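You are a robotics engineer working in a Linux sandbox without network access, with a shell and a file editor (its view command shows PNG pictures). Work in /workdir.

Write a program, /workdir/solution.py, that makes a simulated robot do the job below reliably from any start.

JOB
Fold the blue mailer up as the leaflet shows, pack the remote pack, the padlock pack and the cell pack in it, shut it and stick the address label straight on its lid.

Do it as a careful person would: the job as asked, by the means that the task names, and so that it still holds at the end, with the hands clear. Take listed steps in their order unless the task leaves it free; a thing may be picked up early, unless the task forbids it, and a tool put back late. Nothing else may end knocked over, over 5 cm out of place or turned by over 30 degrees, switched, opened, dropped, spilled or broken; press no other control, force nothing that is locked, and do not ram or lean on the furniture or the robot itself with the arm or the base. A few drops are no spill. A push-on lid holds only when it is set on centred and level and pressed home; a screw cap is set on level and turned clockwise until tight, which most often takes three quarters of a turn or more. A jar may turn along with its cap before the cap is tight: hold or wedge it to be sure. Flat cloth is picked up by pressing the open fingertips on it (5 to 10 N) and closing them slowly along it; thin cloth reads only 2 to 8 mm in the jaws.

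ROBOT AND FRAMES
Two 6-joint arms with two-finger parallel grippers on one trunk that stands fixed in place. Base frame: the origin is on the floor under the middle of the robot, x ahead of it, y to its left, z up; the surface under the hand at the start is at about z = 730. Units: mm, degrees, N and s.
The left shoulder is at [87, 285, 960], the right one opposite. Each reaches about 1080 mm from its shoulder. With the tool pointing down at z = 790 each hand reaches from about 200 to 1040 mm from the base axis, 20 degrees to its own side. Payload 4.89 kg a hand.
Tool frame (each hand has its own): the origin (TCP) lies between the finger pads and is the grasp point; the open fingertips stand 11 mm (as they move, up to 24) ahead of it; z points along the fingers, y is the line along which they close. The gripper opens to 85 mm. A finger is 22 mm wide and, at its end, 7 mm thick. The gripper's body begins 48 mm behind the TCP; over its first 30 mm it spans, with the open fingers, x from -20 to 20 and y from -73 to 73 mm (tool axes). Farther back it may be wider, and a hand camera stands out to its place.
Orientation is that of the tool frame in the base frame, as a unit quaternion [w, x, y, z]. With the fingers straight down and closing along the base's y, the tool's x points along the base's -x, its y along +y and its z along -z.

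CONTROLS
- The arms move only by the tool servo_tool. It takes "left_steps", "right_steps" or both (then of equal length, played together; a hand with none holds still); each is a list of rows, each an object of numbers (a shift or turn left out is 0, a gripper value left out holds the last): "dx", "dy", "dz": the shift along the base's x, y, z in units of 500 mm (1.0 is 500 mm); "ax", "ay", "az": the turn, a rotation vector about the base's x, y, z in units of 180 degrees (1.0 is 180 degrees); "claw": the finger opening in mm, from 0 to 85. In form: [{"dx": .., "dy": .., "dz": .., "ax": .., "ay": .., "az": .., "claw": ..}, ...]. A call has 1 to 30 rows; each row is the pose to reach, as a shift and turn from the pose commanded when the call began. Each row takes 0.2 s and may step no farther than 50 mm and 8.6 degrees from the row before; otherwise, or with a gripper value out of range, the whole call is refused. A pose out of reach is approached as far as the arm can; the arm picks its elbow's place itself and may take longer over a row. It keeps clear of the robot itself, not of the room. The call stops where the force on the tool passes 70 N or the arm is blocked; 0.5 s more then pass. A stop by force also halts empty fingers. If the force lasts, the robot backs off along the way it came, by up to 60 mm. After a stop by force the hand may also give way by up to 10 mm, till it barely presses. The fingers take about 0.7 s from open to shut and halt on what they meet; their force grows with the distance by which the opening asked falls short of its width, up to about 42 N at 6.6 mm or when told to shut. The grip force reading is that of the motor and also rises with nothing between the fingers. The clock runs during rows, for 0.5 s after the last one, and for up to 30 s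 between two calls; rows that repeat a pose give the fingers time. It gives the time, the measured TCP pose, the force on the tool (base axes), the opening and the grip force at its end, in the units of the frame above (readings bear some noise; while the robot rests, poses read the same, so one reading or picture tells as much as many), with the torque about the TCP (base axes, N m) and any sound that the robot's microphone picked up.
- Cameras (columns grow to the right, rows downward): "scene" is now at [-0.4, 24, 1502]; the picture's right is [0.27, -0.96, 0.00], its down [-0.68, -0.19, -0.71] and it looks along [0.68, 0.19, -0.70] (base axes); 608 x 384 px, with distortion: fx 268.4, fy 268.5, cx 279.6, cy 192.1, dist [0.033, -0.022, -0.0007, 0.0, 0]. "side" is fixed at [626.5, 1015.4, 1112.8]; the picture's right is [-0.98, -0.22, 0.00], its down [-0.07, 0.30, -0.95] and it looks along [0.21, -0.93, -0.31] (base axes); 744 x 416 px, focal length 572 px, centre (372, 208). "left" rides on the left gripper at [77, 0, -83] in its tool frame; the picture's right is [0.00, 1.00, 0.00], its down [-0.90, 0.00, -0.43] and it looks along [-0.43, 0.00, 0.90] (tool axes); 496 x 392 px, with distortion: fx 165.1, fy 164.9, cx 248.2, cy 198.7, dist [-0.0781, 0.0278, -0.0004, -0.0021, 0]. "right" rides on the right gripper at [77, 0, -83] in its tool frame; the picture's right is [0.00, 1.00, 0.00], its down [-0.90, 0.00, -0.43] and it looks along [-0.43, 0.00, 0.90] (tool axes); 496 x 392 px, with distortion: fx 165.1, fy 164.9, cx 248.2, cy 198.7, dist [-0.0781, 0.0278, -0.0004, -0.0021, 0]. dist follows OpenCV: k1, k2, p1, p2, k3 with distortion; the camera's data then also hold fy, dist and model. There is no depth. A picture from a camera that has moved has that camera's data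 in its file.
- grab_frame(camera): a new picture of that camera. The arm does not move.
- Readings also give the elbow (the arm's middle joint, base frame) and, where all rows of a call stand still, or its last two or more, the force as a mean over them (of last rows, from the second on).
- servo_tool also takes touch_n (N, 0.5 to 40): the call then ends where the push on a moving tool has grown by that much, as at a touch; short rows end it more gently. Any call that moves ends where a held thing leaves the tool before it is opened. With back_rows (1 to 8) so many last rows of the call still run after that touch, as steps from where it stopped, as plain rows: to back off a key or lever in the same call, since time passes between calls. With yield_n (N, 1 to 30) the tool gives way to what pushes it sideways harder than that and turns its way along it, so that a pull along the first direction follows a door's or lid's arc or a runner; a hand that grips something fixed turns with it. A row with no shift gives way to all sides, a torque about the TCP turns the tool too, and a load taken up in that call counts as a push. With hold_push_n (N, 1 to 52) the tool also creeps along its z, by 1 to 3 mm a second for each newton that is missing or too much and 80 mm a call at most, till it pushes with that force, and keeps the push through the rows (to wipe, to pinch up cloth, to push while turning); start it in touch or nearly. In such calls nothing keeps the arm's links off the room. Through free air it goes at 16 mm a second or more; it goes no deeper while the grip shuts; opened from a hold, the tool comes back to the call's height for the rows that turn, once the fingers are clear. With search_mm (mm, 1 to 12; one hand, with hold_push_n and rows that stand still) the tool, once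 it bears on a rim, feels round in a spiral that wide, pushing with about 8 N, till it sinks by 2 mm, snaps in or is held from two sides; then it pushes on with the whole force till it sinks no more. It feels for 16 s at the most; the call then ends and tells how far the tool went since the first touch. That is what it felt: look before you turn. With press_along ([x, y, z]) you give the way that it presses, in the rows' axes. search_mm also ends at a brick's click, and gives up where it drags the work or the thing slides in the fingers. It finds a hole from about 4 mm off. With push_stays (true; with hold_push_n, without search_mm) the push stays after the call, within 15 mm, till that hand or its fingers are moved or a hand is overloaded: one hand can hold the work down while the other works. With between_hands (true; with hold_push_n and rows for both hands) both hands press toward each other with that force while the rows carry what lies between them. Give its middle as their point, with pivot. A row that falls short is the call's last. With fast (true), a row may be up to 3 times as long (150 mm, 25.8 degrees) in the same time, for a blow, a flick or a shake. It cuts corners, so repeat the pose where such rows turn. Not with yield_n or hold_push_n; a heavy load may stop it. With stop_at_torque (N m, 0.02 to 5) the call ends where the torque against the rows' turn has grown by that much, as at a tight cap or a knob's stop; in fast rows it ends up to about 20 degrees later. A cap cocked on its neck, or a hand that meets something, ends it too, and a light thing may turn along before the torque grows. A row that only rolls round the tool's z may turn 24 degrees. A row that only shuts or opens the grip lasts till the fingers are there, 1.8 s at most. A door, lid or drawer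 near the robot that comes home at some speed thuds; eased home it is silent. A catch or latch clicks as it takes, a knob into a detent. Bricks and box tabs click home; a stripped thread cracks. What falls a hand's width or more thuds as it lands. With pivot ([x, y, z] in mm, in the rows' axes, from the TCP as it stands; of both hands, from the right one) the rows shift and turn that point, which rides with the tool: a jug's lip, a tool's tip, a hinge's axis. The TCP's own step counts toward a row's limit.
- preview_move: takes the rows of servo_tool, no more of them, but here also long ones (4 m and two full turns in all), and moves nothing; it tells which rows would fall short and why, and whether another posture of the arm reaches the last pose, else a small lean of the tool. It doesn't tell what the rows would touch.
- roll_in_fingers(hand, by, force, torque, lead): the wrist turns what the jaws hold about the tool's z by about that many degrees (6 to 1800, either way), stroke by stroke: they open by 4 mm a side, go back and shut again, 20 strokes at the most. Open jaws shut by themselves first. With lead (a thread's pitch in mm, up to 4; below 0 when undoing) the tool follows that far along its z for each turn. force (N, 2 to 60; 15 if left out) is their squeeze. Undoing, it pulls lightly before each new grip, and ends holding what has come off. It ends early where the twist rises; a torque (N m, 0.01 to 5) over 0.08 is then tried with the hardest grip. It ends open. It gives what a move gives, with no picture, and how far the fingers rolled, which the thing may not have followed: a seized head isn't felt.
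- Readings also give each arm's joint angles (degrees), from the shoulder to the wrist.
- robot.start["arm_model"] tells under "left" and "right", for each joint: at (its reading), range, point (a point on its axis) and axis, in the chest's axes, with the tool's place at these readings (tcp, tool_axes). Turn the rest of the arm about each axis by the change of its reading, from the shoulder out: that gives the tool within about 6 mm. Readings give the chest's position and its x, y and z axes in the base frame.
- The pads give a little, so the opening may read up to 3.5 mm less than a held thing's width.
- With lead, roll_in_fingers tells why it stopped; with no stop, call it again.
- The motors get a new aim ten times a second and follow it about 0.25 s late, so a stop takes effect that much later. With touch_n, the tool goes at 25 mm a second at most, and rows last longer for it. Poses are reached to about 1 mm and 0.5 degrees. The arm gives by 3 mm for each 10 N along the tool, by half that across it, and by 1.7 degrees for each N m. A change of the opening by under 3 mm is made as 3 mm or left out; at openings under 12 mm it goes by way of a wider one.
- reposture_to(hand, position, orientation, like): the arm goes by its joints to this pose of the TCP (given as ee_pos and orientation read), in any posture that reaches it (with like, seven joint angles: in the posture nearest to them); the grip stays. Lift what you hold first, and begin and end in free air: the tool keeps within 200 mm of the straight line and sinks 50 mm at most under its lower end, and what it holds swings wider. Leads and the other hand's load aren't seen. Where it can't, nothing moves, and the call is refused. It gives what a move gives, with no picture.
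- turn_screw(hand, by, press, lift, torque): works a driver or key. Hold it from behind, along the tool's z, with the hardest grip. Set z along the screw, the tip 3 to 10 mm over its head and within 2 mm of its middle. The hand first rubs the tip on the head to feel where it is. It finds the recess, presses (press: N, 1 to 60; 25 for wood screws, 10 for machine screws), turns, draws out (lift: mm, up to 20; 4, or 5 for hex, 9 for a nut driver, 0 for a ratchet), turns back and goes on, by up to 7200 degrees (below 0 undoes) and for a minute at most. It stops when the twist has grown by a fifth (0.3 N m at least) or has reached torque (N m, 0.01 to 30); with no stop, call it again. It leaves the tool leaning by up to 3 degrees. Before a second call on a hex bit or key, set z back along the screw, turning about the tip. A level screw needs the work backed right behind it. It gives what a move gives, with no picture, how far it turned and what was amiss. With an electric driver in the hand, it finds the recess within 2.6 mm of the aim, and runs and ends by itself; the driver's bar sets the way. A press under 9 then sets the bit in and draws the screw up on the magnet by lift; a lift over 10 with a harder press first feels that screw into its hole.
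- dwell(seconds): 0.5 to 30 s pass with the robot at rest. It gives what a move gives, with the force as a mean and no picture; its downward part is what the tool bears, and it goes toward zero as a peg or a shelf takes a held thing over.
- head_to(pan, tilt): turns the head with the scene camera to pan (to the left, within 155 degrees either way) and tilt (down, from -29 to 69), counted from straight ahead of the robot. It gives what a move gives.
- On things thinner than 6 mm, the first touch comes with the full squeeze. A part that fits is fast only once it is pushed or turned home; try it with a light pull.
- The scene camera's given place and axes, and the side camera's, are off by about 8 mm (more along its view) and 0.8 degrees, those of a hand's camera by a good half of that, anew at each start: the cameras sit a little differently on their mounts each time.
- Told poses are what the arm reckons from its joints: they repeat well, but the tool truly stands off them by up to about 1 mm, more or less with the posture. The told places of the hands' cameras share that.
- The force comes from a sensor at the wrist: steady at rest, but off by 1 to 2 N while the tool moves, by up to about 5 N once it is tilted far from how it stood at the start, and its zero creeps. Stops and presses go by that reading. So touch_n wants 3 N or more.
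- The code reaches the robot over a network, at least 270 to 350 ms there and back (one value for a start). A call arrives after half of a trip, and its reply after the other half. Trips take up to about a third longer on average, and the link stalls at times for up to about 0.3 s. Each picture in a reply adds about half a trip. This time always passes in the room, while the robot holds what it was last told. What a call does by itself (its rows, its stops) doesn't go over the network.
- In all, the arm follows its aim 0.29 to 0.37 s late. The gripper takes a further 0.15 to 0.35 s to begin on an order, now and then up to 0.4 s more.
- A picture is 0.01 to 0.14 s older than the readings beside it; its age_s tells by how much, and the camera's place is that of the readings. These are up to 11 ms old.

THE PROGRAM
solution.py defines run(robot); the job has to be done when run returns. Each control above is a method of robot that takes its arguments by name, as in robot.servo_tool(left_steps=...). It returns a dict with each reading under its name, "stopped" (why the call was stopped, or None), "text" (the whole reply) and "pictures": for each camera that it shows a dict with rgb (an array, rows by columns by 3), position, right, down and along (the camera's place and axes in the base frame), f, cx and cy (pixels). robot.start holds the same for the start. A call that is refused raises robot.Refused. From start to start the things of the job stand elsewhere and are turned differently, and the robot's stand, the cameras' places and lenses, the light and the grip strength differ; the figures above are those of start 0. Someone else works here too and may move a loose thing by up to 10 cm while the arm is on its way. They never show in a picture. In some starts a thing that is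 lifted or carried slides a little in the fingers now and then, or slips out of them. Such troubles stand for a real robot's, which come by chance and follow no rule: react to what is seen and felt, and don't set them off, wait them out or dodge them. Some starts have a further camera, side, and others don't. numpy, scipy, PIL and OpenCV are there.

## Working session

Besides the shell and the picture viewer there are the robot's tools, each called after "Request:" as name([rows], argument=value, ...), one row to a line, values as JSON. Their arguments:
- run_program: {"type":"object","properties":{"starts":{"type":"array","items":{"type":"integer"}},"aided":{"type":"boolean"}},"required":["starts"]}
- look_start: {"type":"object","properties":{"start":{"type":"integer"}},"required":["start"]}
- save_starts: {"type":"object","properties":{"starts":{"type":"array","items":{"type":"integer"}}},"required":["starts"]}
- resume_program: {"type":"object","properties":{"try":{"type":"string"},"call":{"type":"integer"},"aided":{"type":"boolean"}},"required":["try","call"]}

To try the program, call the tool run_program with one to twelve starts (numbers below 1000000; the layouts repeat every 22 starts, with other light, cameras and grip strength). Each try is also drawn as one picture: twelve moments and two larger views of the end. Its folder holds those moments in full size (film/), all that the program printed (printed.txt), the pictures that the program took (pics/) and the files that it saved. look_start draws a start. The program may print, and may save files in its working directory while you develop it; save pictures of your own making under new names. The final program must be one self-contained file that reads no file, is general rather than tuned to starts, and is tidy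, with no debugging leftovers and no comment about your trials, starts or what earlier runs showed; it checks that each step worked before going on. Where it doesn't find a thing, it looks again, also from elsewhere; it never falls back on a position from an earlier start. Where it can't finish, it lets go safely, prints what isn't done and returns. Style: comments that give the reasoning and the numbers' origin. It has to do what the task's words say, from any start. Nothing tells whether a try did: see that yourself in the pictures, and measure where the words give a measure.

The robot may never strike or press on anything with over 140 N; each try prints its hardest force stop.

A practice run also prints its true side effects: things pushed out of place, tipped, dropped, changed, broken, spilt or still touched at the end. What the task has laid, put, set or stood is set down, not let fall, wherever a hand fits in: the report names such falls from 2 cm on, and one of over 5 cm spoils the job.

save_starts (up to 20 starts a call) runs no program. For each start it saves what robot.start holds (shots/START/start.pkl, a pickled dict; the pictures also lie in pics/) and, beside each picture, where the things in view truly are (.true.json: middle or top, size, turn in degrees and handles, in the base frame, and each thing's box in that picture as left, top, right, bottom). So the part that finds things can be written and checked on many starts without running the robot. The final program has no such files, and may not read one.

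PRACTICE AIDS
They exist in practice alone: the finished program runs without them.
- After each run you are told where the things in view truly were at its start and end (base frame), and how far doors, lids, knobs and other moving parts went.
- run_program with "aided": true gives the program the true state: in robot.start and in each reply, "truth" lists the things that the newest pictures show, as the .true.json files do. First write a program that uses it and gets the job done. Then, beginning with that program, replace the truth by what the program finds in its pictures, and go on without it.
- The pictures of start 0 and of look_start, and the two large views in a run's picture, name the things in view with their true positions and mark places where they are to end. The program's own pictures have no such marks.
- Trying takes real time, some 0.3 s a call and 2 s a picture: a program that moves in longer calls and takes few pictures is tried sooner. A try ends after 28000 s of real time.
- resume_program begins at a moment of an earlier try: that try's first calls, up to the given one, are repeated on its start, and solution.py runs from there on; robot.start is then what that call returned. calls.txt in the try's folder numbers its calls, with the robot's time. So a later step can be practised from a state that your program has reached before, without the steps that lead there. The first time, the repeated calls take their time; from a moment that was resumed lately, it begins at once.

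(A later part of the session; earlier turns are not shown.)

```bash
cd /workdir; sed -n '/== 3/,/EXC/p' runs/033_start1/log.txt | awk '/EXC/{print;exit}1' | w/fl | grep -E "roll_side(16|18|2)|press_side6|right_back9|fold_ear1[13]|look|lift_side[89]|take_wall|turn_front" | sed 's/STOP:in row.*tool//' | cut -c1-110
```

```text
  look#1493 0.93 err(-0.6,-1.2,-0.7) front=48/48? back=75/78? Ro=1/0?
#1496 turn_front1 L(-51,35,44)w3 front=89
  look#1498 0.69 err(-1.3,-1.3,0.3) back=73/76
#1500 fold_ear11 FL(-2,3,3) R(-38,-60,32)w0 FR(4,-6,0) Rfe=172
#1501 fold_ear13 R(-16,-160,57)w0 Rfe=91
#1503 fold_ear11 R(42,-57,17)w0 back=71 Rbe=172
#1504 fold_ear13 R(15,-160,44)w0 Rbe=90
  look#1506 0.76 err(-0.3,-1.0,0.0) back=68/71
#1509 lift_side8 L(-51,35,44)w3 R(-15,-207,21)w0 front=89 Ri=7 Ro=13 Rs=8 M(1,2,2,0,0)
#1510 lift_side9 FL(1,-2,5) R(0,-100,107)w0 Ro=84
  look#1513 0.74 err(-0.6,0.3,-0.3) back=68/71 Ro=40/84?
#1516 right_back9 R(74,-199,110)w0 back=83 lid=1 Rw=2
#1522 roll_side16 R(0,-73,34)w42 Ri=52 Rs=81
#1523 roll_side18 R(0,-79,10)w33  Ri=72 Rs=85
#1524 roll_side18 R(1,-78,10)w33
#1525 roll_side20 R(0,-82,9)w25 Ri=77 Rs=87
#1526 roll_side20 R(1,-86,10)w19 Ri=94 Rfe=89 Rs=76
#1527 roll_side20 R(0,-90,10)w10 Ri=108 Rs=72
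#1528 roll_side20 R(0,-90,10)w9
#1529 roll_side21
#1530 roll_side22 R(0,-90,10)w30 Ri=106
#1531 roll_side23 R(0,-90,85)w30
#1533 press_side6 R(0,-87,66)w0 FR(-2,-2,10) Ri=101 Rs=78
#1534 press_side6 R(0,-87,66)w0 FR(-3,-2,15) |heard: click Rs=80
#1538 right_back9 R(74,-200,110)w0 lid=1 Rw=1
#1539 turn_front1 L(-48,33,45)w3 front=91
#1540 turn_front1 L(-51,33,44)w3
#1542 press_side6 R(1,-88,66)w0 FR(-2,-5,14)
  look#1547 0.53 err(1.3,0.3,0.7) Ro=92/90
  look#1549 0.54 err(6.4,0.4,2.0) Lo=-0/1?
#1550 take_wall2 R(-5,-90,32)w36 M(-6,0,1,-2,0)
#1551 take_wall3 R(-5,-90,32)w10 M(-8,1,2,0,0)
  look#1554 0.49 err(7.8,1.1,2.7)
#1556 fold_ear11 L(38,60,32)w0 back=89 Lbe=172 M(-4,-2,2,-5,0)
#1557 fold_ear13 L(16,160,57)w0 M(-8,0,2,-3,0)
#1559 fold_ear11 L(-38,60,31)w0 Lfe=166 Lbe=92
#1560 fold_ear13 L(-15,160,57)w0 Lfe=86
  look#1562 0.29 err(10.6,1.1,3.2)
  look#1564 0.38 err(9.6,0.0,2.8)
  look#1566 0.40 err(11.2,-0.6,3.1)
  look#1568 0.45 err(12.6,-0.4,3.4)
#1571 lift_side8 L(0,207,21)w0 R(-13,-90,32)w10 Lo=12 Ls=7 Li=6 M(-12,1,3,-3,1)
#1572 lift_side9 L(0,100,108)w0 Lo=84
#1576 roll_side16 L(6,78,48)w41 FL(1,20,26) FR(-3,-9,0) Lo=87 Ls=88 Li=37 Lbe=90 M(-11,-4,2,-4,0)
#1577 roll_side18 L(11,81,41)w34 FL(0,14,60) FR(-1,-8,0) Li=55
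#1578 roll_side20 L(11,82,40)w27 FL(0,8,57) FR(-1,-8,0) Li=66
#1579 roll_side20 L(11,83,40)w18 FL(1,0,57) FR(-2,-7,0) Lo=89 Li=79
#1580 roll_side20 L(11,83,40)w16 FL(3,-11,54) FR(-1,-6,0) Ls=85 Li=81
#1581 roll_side20 L(11,83,40)w16 FL(1,-10,56) FR(0,-5,0) Li=84
#1582 roll_side21 FL(2,-6,59) FR(-1,-5,0) Ls=78 Li=92
#1583 roll_side22 L(11,88,41)w30 FL(0,-2,59) Ls=75 Li=83
#1584 roll_side23 L(0,90,85)w30 Ls=50 Li=53 M(-12,0,2,-3,0)
#1586 press_side6 L(0,88,61)w0 FL(1,3,3) Lo=24 Li=66
#1587 press_side6 L(1,88,58)w0 FL(0,4,3) Ri=100
#1588 press_side6 L(0,88,56)w0 FL(1,3,5) Lo=21 Li=69
#1589 press_side6 L(2,88,55)w0 FL(0,3,9)
```

```bash
cd /workdir; for s in 13 5 14 19; do echo S$s; sed -n '/== 3/,/== 5/p' runs/033_start$s/log.txt | awk '/EXC/{exit}1' | grep -E "roll_side(16|18|22)|press_side6|right_back9" | sed -E 's/STOP:in row.*tool//; s/ [LR]\([-0-9,]*\)w[0-9]*//; s/ M\(.*\)//; s/ FL\([-0-9,]*\)//; s/^#[0-9]* //; s/_side//; s/\|heard: //' | tr '\n' ';' | cut -c1-700; echo; done; grep -h -E "overbend_back15" runs/033_start*/log.txt | cut -c1-80
```

```text
S13
right_back9 back=81 Rw=2;roll16  Rs=63 Ri=71;roll16;roll18 FR(1,0,4) Ri=92;roll22 Rs=57 Ri=111;press6 FR(-2,2,16) Rbe=92 Ri=79;press6 FR(-4,2,20);press6 FR(-5,3,25) Rbe=95;press6 FR(-6,3,30) Rbe=98;

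S5
right_back9 back=83 Rw=2;roll16  Ri=49 Rs=85 lid=1;roll16;roll18  Ri=68 Rs=89;roll18;roll22 Rs=72;press6 FR(-4,-2,12) Ri=100 Rs=79;press6 FR(-4,-1,16) click Ri=98 Rs=81;right_back9 lid=1 Rw=1;press6 FR(-2,-5,15) Ri=94 Rs=85;roll16 FR(-3,-10,0) Li=32 Ls=92 Lo=87 Lbe=89;roll18 Li=57 Ls=99 Lo=90;roll22 Li=104 Ls=75;press6 click Li=90 Ls=89;press6 Li=84 Ls=95;

S14
right_back9 back=82 lid=1 Rw=2;roll16  Rs=78 Ri=56;roll16;roll18 Rs=82 Ri=74;roll22;press6 FR(-4,-1,12) Rs=76 Ri=103;press6 FR(-4,0,16) Rs=79 Ri=100;press6 FR(-5,0,20) click Rs=82 Ri=97;right_back9 lid=1 Rw=1;press6 FR(-2,-3,13);roll16  Li=32 Ls=99;roll16 Li=34;roll18 Li=57;roll22 Li=103 Ls=76;press6 click Li=90 Ls=89;press6 Li=85 Ls=95;

S19
right_back9 back=83 lid=1 Rw=2;roll16  Ri=48 Rs=85;roll16;roll18  Ri=68 Rs=88;roll18;roll22 Ri=107;press6 FR(-3,-2,12) Ri=100 Rs=79;press6 FR(-4,-1,18) click Ri=98 Rs=81;right_back9 lid=1 Rw=1;press6 FR(-2,-6,15) front=89 Ri=95 Rs=84;roll16 Lfe=91 Ls=99 Li=32;roll18 Li=56;roll22 Ls=76 Li=103;press6 click Ls=90 Li=89;press6 Ls=95 Li=84;

#1482 overbend_back15 FL(-6,1,-4) FR(6,-2,4) back=143 Rbe=-14
#117 overbend_back15 FR(4,-3,5)
#991 overbend_back15 FR(6,1,4) Rbe=-10
#1688 overbend_back15 FR(6,-2,3) Rbe=-14
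#92 overbend_back15 FL(-6,0,-1) FR(4,-1,5) Rbe=-14
#2090 overbend_back15 FL(-6,0,2) FR(7,-3,3) Rbe=-13
#92 overbend_back15 FL(-6,1,1) FR(3,0,4) back=142 Rbe=-13
```

```bash
cd /workdir; ls; ls p w runs | head -100; wc -l p/*.py
```

```text
p
pics
runs
shots
solution.py
start0
w
p:
1_geo.py
2_vision.py
3_motion.py
4_scene.py
5_fold.py
6_pack.py
7_label.py
8_run.py

runs:
003_start2
004_start2
005_start2
006_start2
007_start2
008_start2
009_start2
010_start2
011_start2
012_start2
013_start2
014_start2
015_start2
016_start2
017_start2
018_start2
019_start2
020_start2
021_start2
022_start2
023_start2
024_start2
025_start1
025_start12
025_start18
025_start20
025_start7
026_start2
027_start2
028_start2
029_start13
029_start19
029_start8
029_start9
030_start10
030_start11
030_start14
030_start17
030_start19
030_start21
030_start3
030_start7
031_start0
031_start13
031_start3
031_start8
032_start0
032_start13
032_start3
033_start1
033_start10
033_start13
033_start14
033_start19
033_start3
033_start5
033_start8

w:
__pycache__
blank.npy
build
ch.py
ch2.py
ch3.py
dev.py
fl
last
lay.png
lay.py
leaf.png
lg
lib.py
lib0.py
m.jpg
mont.py
ortho.py
parts.py
s1.pk
s1b.pk
s2.pk
s3.pk
s4.pk
sides.png
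sim.py
summ.py
survey.py
t1.py
t10.py
  165 p/1_geo.py
  324 p/2_vision.py
  181 p/3_motion.py
  124 p/4_scene.py
  473 p/5_fold.py
  293 p/6_pack.py
   78 p/7_label.py
   34 p/8_run.py
 1672 total
```

```bash
cd /workdir; cat p/1_geo.py p/2_vision.py
```

```text
import re
from contextlib import suppress
from itertools import product

import cv2
import numpy as np
from scipy.spatial.transform import Rotation

# ---------------------------------------------------------------- geometry

TABLE = 730.0                       # height of the table top, from the task
DOWN = np.diag([-1.0, 1.0, -1.0])   # fingers down, closing along y, camera on the robot's side
MIRROR = np.diag([1.0, -1.0, 1.0])
LEFT, RIGHT = 1, -1                 # a hand, or a side of the mailer, by the sign of its y
FRONT, BACK = -1, 1
NAME = {LEFT: 'left', RIGHT: 'right'}


class Trouble(Exception):
    """A step that did not work."""


def vec(*x):
    return np.array(x, float)


def sind(a):
    return np.sin(np.radians(a))


def cosd(a):
    return np.cos(np.radians(a))


def heading(a):
    return vec(cosd(a), sind(a))


def bearing(d):
    return np.degrees(np.arctan2(d[1], d[0]))


def wrap(a, period=360):
    return (a + period / 2) % period - period / 2


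def rx(a):
    return np.array([[1, 0, 0], [0, cosd(a), -sind(a)], [0, sind(a), cosd(a)]])


def ry(a):
    return np.array([[cosd(a), 0, sind(a)], [0, 1, 0], [-sind(a), 0, cosd(a)]])


def rz(a):
    return np.array([[cosd(a), -sind(a), 0], [sind(a), cosd(a), 0], [0, 0, 1]])


def pointing(z, x):
    """The tool orientation with the fingers along z and the camera's side toward x."""
    z = vec(*z) / np.linalg.norm(z)
    x = vec(*x) - z * (z @ vec(*x))
    x /= np.linalg.norm(x)
    return np.c_[x, np.cross(z, x), z]


def rectangle(u0, u1, v0, v1):
    return [(u0, v0), (u1, v0), (u1, v1), (u0, v1)]


def rim(corners, pitch=6):
    """Points along a polygon's edges (clear of its corners) and the edges' directions."""
    corners = np.array(corners, float)
    points, along = [], []
    for a, b in zip(corners, np.roll(corners, -1, axis=0)):
        length = np.linalg.norm(b - a)
        n = max(1, int(round(length / pitch)))
        points += [a + (b - a) * (k + .5) / n for k in range(n)]
        along += [(b - a) / length] * n
    return np.array(points), np.array(along)


class Face:
    """A flat piece of a thing, in its own plane z = 0; it is `thick` thick."""

    def __init__(self, corners, thick=0.0, pitch=6):
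        corners = np.c_[np.array(corners, float), np.zeros(len(corners))]
        self.thick = thick
        self.points, self.along = rim(corners, pitch)
        # Edges are drawn in short pieces because the lens bends them.
        self.outline = np.vstack([np.linspace(a, b, int(np.linalg.norm(b - a) / 20) + 1, endpoint=False)
                                  for a, b in zip(corners, np.roll(corners, -1, axis=0))])


def placed(state):
    """Rotation and origin of a thing from its state (a dict with x, y, yaw and perhaps z, roll, pitch)."""
    return (rz(state['yaw']) @ ry(state.get('pitch', 0)) @ rx(state.get('roll', 0)),
            vec(state['x'], state['y'], TABLE + state.get('z', 0)))


class Block:
    """A cuboid that stands on its state's place, its length along its own x."""

    def __init__(self, length, width, height):
        self.size = length, width, height
        a, b = length / 2, width / 2
        self.parts = [(Face(rectangle(-a, a, -b, b), pitch=3), np.eye(3), vec(0, 0, height))]
        if height > 1:
            for k in (1, -1):
                self.parts += [(Face(rectangle(-a, a, 0, height), pitch=3), rx(90), vec(0, k * b, 0)),
                               (Face(rectangle(-b, b, 0, height), pitch=3), rz(90) @ rx(90), vec(k * a, 0, 0))]

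    def faces(self, state):
        R, p = placed(state)
        return [(face, R @ Q, p + R @ q) for face, Q, q in self.parts]


# The mailer's own frame: u from the front wall toward the lid, v to the left, w up from the table,
# the origin under the middle of the bottom. All sizes were measured on the flat blank.
BOARD = 3.0          # thickness; creases lie in the middle of it
HALF_U = 51.4        # front and back creases
HALF_V = 93.4        # side creases
EAR_V = 89.8         # ear creases
WING_V = 81.8        # wing creases
WALL = 62.4          # height of the walls above their creases
STRIP = 6.6          # width of the strip between outer and inner side wall
LID = 99.0           # from the lid's crease to the tuck's


class Mailer:
    """The blank as a tree of panels. A state holds each crease's angle under the panel's name."""

    def __init__(self):
        self.panels = []
        self.add('bottom', None, (0, 0), None, rectangle(-HALF_U, HALF_U, -HALF_V, HALF_V))
        self.add('front', 'bottom', (-HALF_U, 0), ry,
                 [(0, -EAR_V), (0, EAR_V), (-62, EAR_V), (-62, 9), (-52, 6), (-52, -6), (-62, -9), (-62, -EAR_V)])
        self.add('back', 'bottom', (HALF_U, 0), lambda a: ry(-a), rectangle(0, WALL, -EAR_V, EAR_V))
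        self.add('lid', 'back', (WALL, 0), lambda a: ry(-a), rectangle(0, LID, -WING_V, WING_V))
        self.add('tuck', 'lid', (LID, 0), lambda a: ry(-a),
                 [(0, -77), (40, -77), (53, -71), (59, -57), (59, 57), (53, 71), (40, 77), (0, 77)])
        for s in (LEFT, RIGHT):
            def side(name, parent, at, corners, s=s):
                self.add((name, s), parent, (0, s * at), lambda a: rx(s * a), [(u, s * v) for u, v in corners])
            ear = [(3.6, 0), (3.2, 42), (5, 46), (43, 46), (58.2, 22), (58.5, 0)]
            side('front ear', 'front', EAR_V, [(-u, v) for u, v in ear])
            side('back ear', 'back', EAR_V, ear)
            side('wing', 'lid', WING_V, [(2, 0), (5, 14), (14, 29), (28, 43), (46.5, 53.5), (76, 53.5), (95, 0)])
            side('outer', 'bottom', HALF_V, rectangle(-52.5, 52.5, 0, 63))
            side('strip', ('outer', s), 63, rectangle(-48.7, 48.7, 0, STRIP))
            side('inner', ('strip', s), STRIP, [(-48.7, 0), (48.7, 0), (45, 61.2), (-45, 61.2)])

    def add(self, name, parent, at, hinge, corners):
        self.panels.append((name, parent, vec(*at, 0), hinge, Face(corners, BOARD)))

    def faces(self, state):
        R, p = placed(state)
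        frames = {'bottom': (R, p + R[:, 2] * BOARD / 2)}
        for name, parent, at, hinge, _ in self.panels[1:]:
            R, p = frames[parent]
            frames[name] = R @ hinge(state.get(name, 0)), p + R @ at
        return [(face, *frames[name]) for name, _, _, _, face in self.panels]


MAILER = Mailer()


# ---------------------------------------------------------------- seeing

MOUNT_SPREAD = [4, 4, 8, .5, .5, .5]    # the task's figures for a hand camera's error (mm, degrees)


def sample(image, xy):
    """Bilinear look-up at an array of (column, row) places; places off the picture give NaN."""
    flat = np.float32(xy).reshape(-1, 2)
    n = len(flat)
    flat = np.resize(flat, (n // 1024 + 1, 1024, 2))       # remap takes no very long rows
    out = cv2.remap(image, flat, None, cv2.INTER_LINEAR, borderMode=cv2.BORDER_CONSTANT, borderValue=(np.nan,) * 4)
    return out.reshape(-1, *image.shape[2:])[:n].reshape(xy.shape[:-1] + image.shape[2:])


class View:
    """One picture. `mount` is the error of the camera's told place (mm, degrees; camera axes)."""

    def __init__(self, camera, picture, mount):
        self.camera, self.mount = camera, mount
        self.rgb = np.float32(picture['rgb'])
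        self.told = vec(*picture['position']), np.array([picture[k] for k in ('right', 'down', 'along')], float).T
        self.focal = vec(picture['f'], picture.get('fy', picture['f']))
        self.centre = vec(picture['cx'], picture['cy'])
        self.dist = picture.get('dist', [0] * 5)
        self.bright = self.rgb.max(axis=2)
        # A hand's own fingers fill its picture from 11 degrees under the middle on.
        self.fingers_row = self.centre[1] + .2 * self.focal[1] if camera in NAME.values() else np.inf

    def pose(self):
        p, R = self.told
        return p + R @ self.mount[:3], R @ Rotation.from_rotvec(np.radians(self.mount[3:])).as_matrix()

    def project(self, points):
        p, R = self.pose()
        q = (points - p) @ R
        x, y = (q[..., k] / np.maximum(q[..., 2], 1) for k in (0, 1))
        k1, k2, p1, p2, k3 = self.dist
        r2 = np.minimum(x * x + y * y, 6)                   # the lens model only holds within the picture
        g = 1 + r2 * (k1 + r2 * (k2 + r2 * k3))
        return np.stack([x * g + 2 * p1 * x * y + p2 * (r2 + 2 * x * x),
                         y * g + p1 * (r2 + 2 * y * y) + 2 * p2 * x * y], -1) * self.focal + self.centre

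    def at(self, image, points):
        """The image's values where these points show, NaN where they don't."""
        xy = self.project(points)
        xy[xy[..., 1] > self.fingers_row] = -9
        return sample(image, xy)

    def mask(self, faces):
        """Where these faces would show."""
        mask = np.zeros(self.bright.shape, np.uint8)
        for face, R, p in faces:
            xy = self.project(face.outline @ R.T + p + self.skin(face, R, p))
            cv2.fillPoly(mask, [np.int32(np.clip(xy, -4000, 4000) * 16)], 1, shift=4)
        return np.float32(mask)

    def skin(self, face, R, p):
        """From a board's middle to the side of it that the camera sees (its cut edges aren't blue)."""
        return R[:, 2] * np.sign(R[:, 2] @ (self.told[0] - p)) * face.thick / 2

    def rim_points(self, faces):
        return np.vstack([face.points @ R.T + p + self.skin(face, R, p) for face, R, p in faces])

    def silhouette(self, faces):
        """Which rim points lie on the outline in this picture, their pixels and the outward normals there."""
        points = self.rim_points(faces)
        xy = self.project(points)
        tangent = self.project(points + np.vstack([face.along @ R.T for face, R, _ in faces])) - xy
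        normal = tangent[:, ::-1] * (1, -1) / np.maximum(np.linalg.norm(tangent, axis=1), 1e-6)[:, None]
        mask = self.mask(faces)
        ahead, behind = (sum(sample(mask, xy + k * d * normal) for d in (1.7, 3, 4.5)) / 3 for k in (1, -1))
        index = np.flatnonzero((np.minimum(ahead, behind) < .1) & (np.maximum(ahead, behind) > .7))
        # Rims that show one behind the other are one edge: keep the outermost point in each 3 px square.
        index = index[np.argsort(-np.abs(ahead - behind)[index] + sample(mask, xy[index]), kind='stable')]
        index = np.sort(index[np.unique(xy[index] // 3, axis=0, return_index=True)[1]])
        return index, xy[index], (normal * np.sign(behind - ahead)[:, None])[index]


def steps_near(view, shade, xy, normal, reach, dim):
    """For each outline point, the nearest strong drop of `shade` along its normal: offsets (px) and
    whether one was found. A drop to less than `dim` of the brightness is a black gripper in front
    of the thing, not its edge."""
    t = np.arange(-reach - 3, reach + 3.1, .5)
    line = xy[:, None] + t[:, None] * normal[:, None]
    level, bright = np.nan_to_num(sample(shade, line), nan=.5), np.nan_to_num(sample(view.bright, line))
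    drop = level[:, 3:-9] - level[:, 9:-3]
    best = np.argmax(drop * (1 - .4 * np.abs(t[6:-6]) / reach), axis=1)
    rows = np.arange(len(xy))[:, None]
    window = level[rows, best[:, None] + np.arange(13)]
    inner, outer = window[:, :2].mean(axis=1), window[:, -2:].mean(axis=1)
    # The area under the normalised profile places the edge to a fraction of a pixel.
    filled = np.clip((window[:, 2:-2] - outer[:, None]) / np.maximum(inner - outer, 1e-3)[:, None], 0, 1)
    offset = t[best + 6] + (filled.sum(axis=1) - 4.5) * .5
    light = bright[rows, best[:, None] + vec(0, 12).astype(int)]
    return offset, (inner - outer > .35) & (inner > .6) & (light[:, 1] > dim * light[:, 0])


def fit(shape, state, views, shades, spread, mounts=(), reaches=(8, 5, 3, 2, 2), dim=.62):
    """Refine a state till the shape's outline lies on the edges in the views.

    shades: one picture per view that is about 1 on the thing and 0 off it. spread: the keys of the state
    that are free, with how far each may be off. mounts: camera mount errors to refine along with it.
    Returns the state and the share of the outline that met an edge within a pixel."""
    keys, start = list(spread), dict(state)
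    # The last unknown is how much blur and glare swell the thing on all sides (px).
    sigma = np.r_[[spread[k] for k in keys], MOUNT_SPREAD * len(mounts), .5]
    prior = np.r_[[start.get(k, 0) for k in keys], np.zeros(6 * len(mounts) + 1)]
    x = np.r_[prior[:len(keys)], np.ravel(mounts), 0]

    def apply(x):
        for i, mount in enumerate(mounts):
            mount[:] = x[len(keys) + 6 * i:][:6]
        return {**start, **dict(zip(keys, x))}

    share = 0.0
    for reach in reaches:
        faces, marks, total = shape.faces(apply(x)), [], 0
        for view, shade in zip(views, shades):
            index, xy, normal = view.silhouette(faces)
            offset, found = steps_near(view, shade, xy, normal, reach, dim)
            marks.append((view, index[found], (xy + offset[:, None] * normal)[found], normal[found]))
            total += len(index)

        def misses(x):
            faces = shape.faces(apply(x))
            return np.concatenate([((view.project(view.rim_points(faces)[index]) - edge) * normal).sum(axis=1)
                                   for view, index, edge, normal in marks]) + x[-1]

        miss = misses(x)
        if len(miss) < 12:
            return apply(x), 0.0
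        slope = np.stack([(misses(x + .05 * e) - miss) / .05 for e in np.eye(len(x))], axis=1)
        step = np.zeros(len(x))
        for _ in range(6):
            # Cauchy weights drop false edges; neighbouring points err together, hence only a quarter each.
            weight = .25 / (1 + ((miss + slope @ step) / (.3 * reach)) ** 2) ** 2
            step = -np.linalg.solve(slope.T @ (slope * weight[:, None]) + np.diag(sigma ** -2.),
                                    slope.T @ (weight * miss) + (x - prior) / sigma ** 2)
        x = x + step
        share = np.sum(np.abs(miss + slope @ step) < 1) / total
    return apply(x), share


def search(shape, state, views, shades, radius, turns):
    """The best place within `radius` mm of the state and at one of these turns from it: where the shade is
    high just inside the outline and low just outside it. Returns the state and that contrast (0 to 1)."""
    pitch = max(3, radius / 20)
    grid = np.arange(-radius, radius + 1, pitch)
    shifts = np.stack([*np.meshgrid(grid, grid), np.zeros((len(grid),) * 2)], -1).reshape(-1, 1, 3)
    shades = [cv2.GaussianBlur(np.clip(shade, 0, 1), (0, 0), 1) for shade in shades]
    best = -1, state
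    for turn in turns:
        turned = {**state, 'yaw': state['yaw'] + turn}
        faces, score, count = shape.faces(turned), np.zeros(len(shifts)), 1
        for view, shade in zip(views, shades):
            index, _, normal = view.silhouette(faces)
            every = len(index) // 70 + 1
            if len(index):
                xy = view.project(view.rim_points(faces)[index[::every]] + shifts)
                gap = normal[::every] * (2 + pitch / 3)
                score += np.nansum(sample(shade, xy - gap) - sample(shade, xy + gap), axis=1)
                count += len(gap)
        k = np.argmax(score)
        if score[k] / count > best[0]:
            best = score[k] / count, {**turned, 'x': state['x'] + shifts[k, 0, 0], 'y': state['y'] + shifts[k, 0, 1]}
    return best[1], best[0]


def gauge(state, view, shade, crease, angles):
    """The state with that one of the crease's angles at which the mailer covers the most blue and the least
    else. The black grippers count for neither."""
    evidence = np.where(view.bright > 45, np.clip(shade, 0, 1) - .5, 0)
    tries = [{**state, crease: angle} for angle in angles]
    # Where blue shows against blue the picture tells nothing, and a pixel's worth per degree keeps the old angle.
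    return max(tries, key=lambda t: (view.mask(MAILER.faces(t)) * evidence).sum() - .5 * abs(t[crease] - state[crease]))


def blueness(view):
    """About 1 on the mailer, whether lit or shaded, and 0 on the table; the table is warm and the board is
    the only large cold thing."""
    tint = (view.rgb[..., 2] - view.rgb[..., 0]) / (cv2.GaussianBlur(view.bright, (0, 0), 2) + 15)
    return np.float32((tint + .2) / .62)


def relative_colours(view, table):
    """The picture divided by the table's colour in it, which takes out the light's cast and strength."""
    seen = view.at(view.rgb, table.cells[::6, ::6]).reshape(-1, 3)
    seen = seen[np.isfinite(seen[:, 0])]
    wood = seen[(seen[:, 0] > 60) & (seen[:, 2] < .85 * seen[:, 0])]
    if len(wood) < 20:
        raise Trouble('no table in the picture')
    return cv2.split(view.rgb / np.median(wood, axis=0))


def shade_of(colour, view, table):
    """About 1 on a thing of this colour and 0 elsewhere. Against the table's (1, 1, 1), white paper reads
    about (1.1, 1.3, 1.8), the yellow pack (1.1, 1.1, 0.5) and the green one (0.4, 1.0, 0.7)."""
    r, g, b = relative_colours(view, table)
    level = cv2.GaussianBlur(g, (0, 0), 1.5) + .1
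    green = (g - r - 2 * np.maximum(b - g, 0)) / level / .45
    # In glare the yellow pack burns out in red and green alike, which the redder table does not.
    red8, green8, blue8 = cv2.split(view.rgb)
    burnt = np.clip(np.minimum.reduce([(red8 - 230) / 10, (green8 - red8 + 17) / 14, (green8 - blue8 - 15) / 20]), 0, 1)
    shade = {'white': np.minimum((b - r) / level / .35, (r - .4) / .6), 'green': green,
             'yellow': np.maximum((g - b) / level / .3 - 2 * np.maximum(green - .35, 0), burnt)}[colour]
    return np.float32(np.clip(shade, 0, 1.5))


def disc(radius):
    return cv2.getStructuringElement(cv2.MORPH_ELLIPSE, (2 * int(radius) + 1,) * 2)


class Table:
    """The table seen from above, in cells of 2 mm: its front edge and what lies on it."""

    CELL = 2.0

    def __init__(self, views, blank):
        self.edge, self.yaw = self.front_edge(views, blank)
        self.frame = Frame(dict(x=self.edge, y=blank['y'], yaw=self.yaw))
        # As deep as the arms reach, and wide enough for everything that lies round the blank.
        self.u, self.v = np.arange(0, 470, self.CELL), np.arange(-720, 420, self.CELL)
        u, v = np.meshgrid(self.u, self.v, indexing='ij')
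        self.cells = np.stack([u, v, 0 * u], -1) @ self.frame.R.T + self.frame.p

    @staticmethod
    def front_edge(views, blank):
        """The line in front of the blank's middle at which the yellow of the top ends: its x and its turn."""
        x, y = np.meshgrid(np.arange(blank['x'] - 260, blank['x'] - 30), np.arange(-330, 300, 6.), indexing='ij')
        best = -np.inf, None
        for yaw in np.arange(-8, 8.1, .5):
            points = np.stack([x - y * sind(yaw), y + blank['y'], 0 * x + TABLE], -1)
            yellow = np.array([view.at(view.rgb[..., 1] - view.rgb[..., 2], points) for view in views])
            rise = np.nan_to_num(np.clip(yellow[:, 6:] - yellow[:, :-6], -25, 25))
            # The mailer's own rim is such a rise too; leave out whatever is blue.
            rise[np.nan_to_num(np.minimum(yellow[:, 6:], yellow[:, :-6])) < -3] = 0
            score = cv2.GaussianBlur(rise.sum(axis=(0, 2))[:, None], (0, 0), 2).ravel()
            if score.max() > best[0]:
                best = score.max(), (x[np.argmax(score) + 3, 0], yaw)
        return best[1]

    def from_above(self, images, views, height=0):
        """Each image's values over the cells, raised to this height."""
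        return np.array([view.at(image, self.cells + (0, 0, height)) for image, view in zip(images, views)])

    def map(self, views, known):
        """Mark what is on the table besides the known (shape, state) things: `low` wherever the steepest view
        shows no bare wood, `tall` where that patch is wider than a lead's plug."""
        images = []
        for view in views:
            r, g, b = (cv2.GaussianBlur(c, (0, 0), .7) for c in relative_colours(view, self))
            other = np.float32((np.abs(b - r) > .22 * g) | (np.abs(g - r) > .17 * g) | (g < .27))
            other[cv2.dilate(view.mask([f for shape, state in known for f in shape.faces(state)]), disc(3)) > 0] = -9
            images.append(other)
        values = self.from_above(images, views)
        slant = np.array([np.linalg.norm(self.cells - view.told[0], axis=2) / (view.told[0][2] - TABLE)
                          for view in views])
        steepest = np.take_along_axis(values, np.argmin(np.where(values >= 0, slant, 99), axis=0)[None], axis=0)[0]
        unseen = np.isnan(values).all(axis=0)
        self.low = (steepest > .45) | unseen
        solid = cv2.morphologyEx(np.uint8(self.low), cv2.MORPH_CLOSE, disc(4 / self.CELL))
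        self.tall = cv2.morphologyEx(solid, cv2.MORPH_OPEN, disc(16 / self.CELL)) > 0

    def under(self, shape, state, margin=0):
        """The cells that a thing covers, and so many mm round it."""
        mask = np.zeros(self.cells.shape[:2], np.uint8)
        for face, R, p in shape.faces(state):
            cv2.fillPoly(mask, [np.int32(np.round(self.index(face.outline @ R.T + p)[:, ::-1]))], 1)
        return cv2.dilate(mask, disc(margin / self.CELL)) > 0

    def index(self, points):
        return (((points - self.frame.p) @ self.frame.R)[..., :2] - (self.u[0], self.v[0])) / self.CELL

    def over(self, mask, points, beyond=False):
        """Whether each point is over a marked cell; `beyond` is the answer for points off the map."""
        i, j = np.moveaxis(np.int32(np.round(self.index(points))), -1, 0)
        inside = (i >= 0) & (j >= 0) & (i < mask.shape[0]) & (j < mask.shape[1])
        return np.where(inside, mask[i * inside, j * inside], beyond)

    def find(self, block, colour, views, lifted=0):
        """Where on the whole table a block of this colour lies: its state and how sure that is (0 to 1)."""
        values = self.from_above([np.minimum(shade_of(colour, view, self), 1) for view in views], views,
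                                 lifted + block.size[2])
        top = np.nansum(values, axis=0) / np.maximum(np.isfinite(values).sum(axis=0), 1.5)
        # Blobs of about a pack's size; cables and plugs are too thin and the leaflet is too wide.
        blobs = cv2.GaussianBlur(top, (0, 0), 13 / self.CELL) - cv2.GaussianBlur(top, (0, 0), 45 / self.CELL)
        tries = []
        while len(tries) < 8 and not any(sure > .75 for _, sure in tries):
            spot = self.cells[np.unravel_index(np.argmax(blobs), blobs.shape)]
            blobs[np.linalg.norm(self.cells - spot, axis=2) < 45] = -1
            tries.append(self.locate(block, colour, views, dict(x=spot[0], y=spot[1], z=lifted, yaw=0), 21))
        return max(tries, key=lambda t: t[1])

    def locate(self, block, colour, views, state, radius):
        """The block's state within `radius` mm of this one, at any turn, and how sure that is (0 to 1)."""
        middle = placed(state)[1]
        views = [view for view in views if np.isfinite(view.at(view.bright, middle))]
        views = sorted(views, key=lambda view: np.linalg.norm(view.told[0] - middle))[:3]
        if not views:
            return state, 0.0
        # Closing by 10 mm fills in the print and the barcode sticker and leaves the outline as it is.
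        shades = [cv2.morphologyEx(shade_of(colour, view, self), cv2.MORPH_CLOSE,
                                   disc(1 + 10 * view.focal[0] / ((middle - view.told[0]) @ view.told[1][:, 2])))
                  for view in views]
        state, _ = search(block, state, views, shades, radius, range(-90, 90, 10))
        # Glare pales a colour, so take the thing's own level as 1.
        shades = [shade / np.float32(np.clip(np.percentile(np.r_[shade[view.mask(block.faces(state)) > 0], 0], 60),
                                             .5, 1.5)) for view, shade in zip(views, shades)]
        # The sides may be too dark to show their colour, so the top alone is tried as well.
        length, width, height = block.size
        lifted = state.get('z', 0)
        tries = [fit(shape, {**state, 'z': z}, views, shades, dict(x=15, y=15, yaw=15), reaches=(5, 3, 2, 2), dim=0)
                 for shape, z in ((block, lifted), (Block(length, width, 0), lifted + height))]
        state, share = max(tries, key=lambda t: t[1])
        return {**state, 'z': lifted, 'yaw': wrap(state['yaw'], 180)}, share


PACKS = {'remote pack': (Block(76, 46, 18), 'white'),       # sizes measured on the things
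         'padlock pack': (Block(58, 40, 17), 'yellow'),
         'cell pack': (Block(54, 36, 16), 'green')}
LABEL = Block(44, 89, 0)
FEEDER = 76.0       # height at which the feeder offers the label
```

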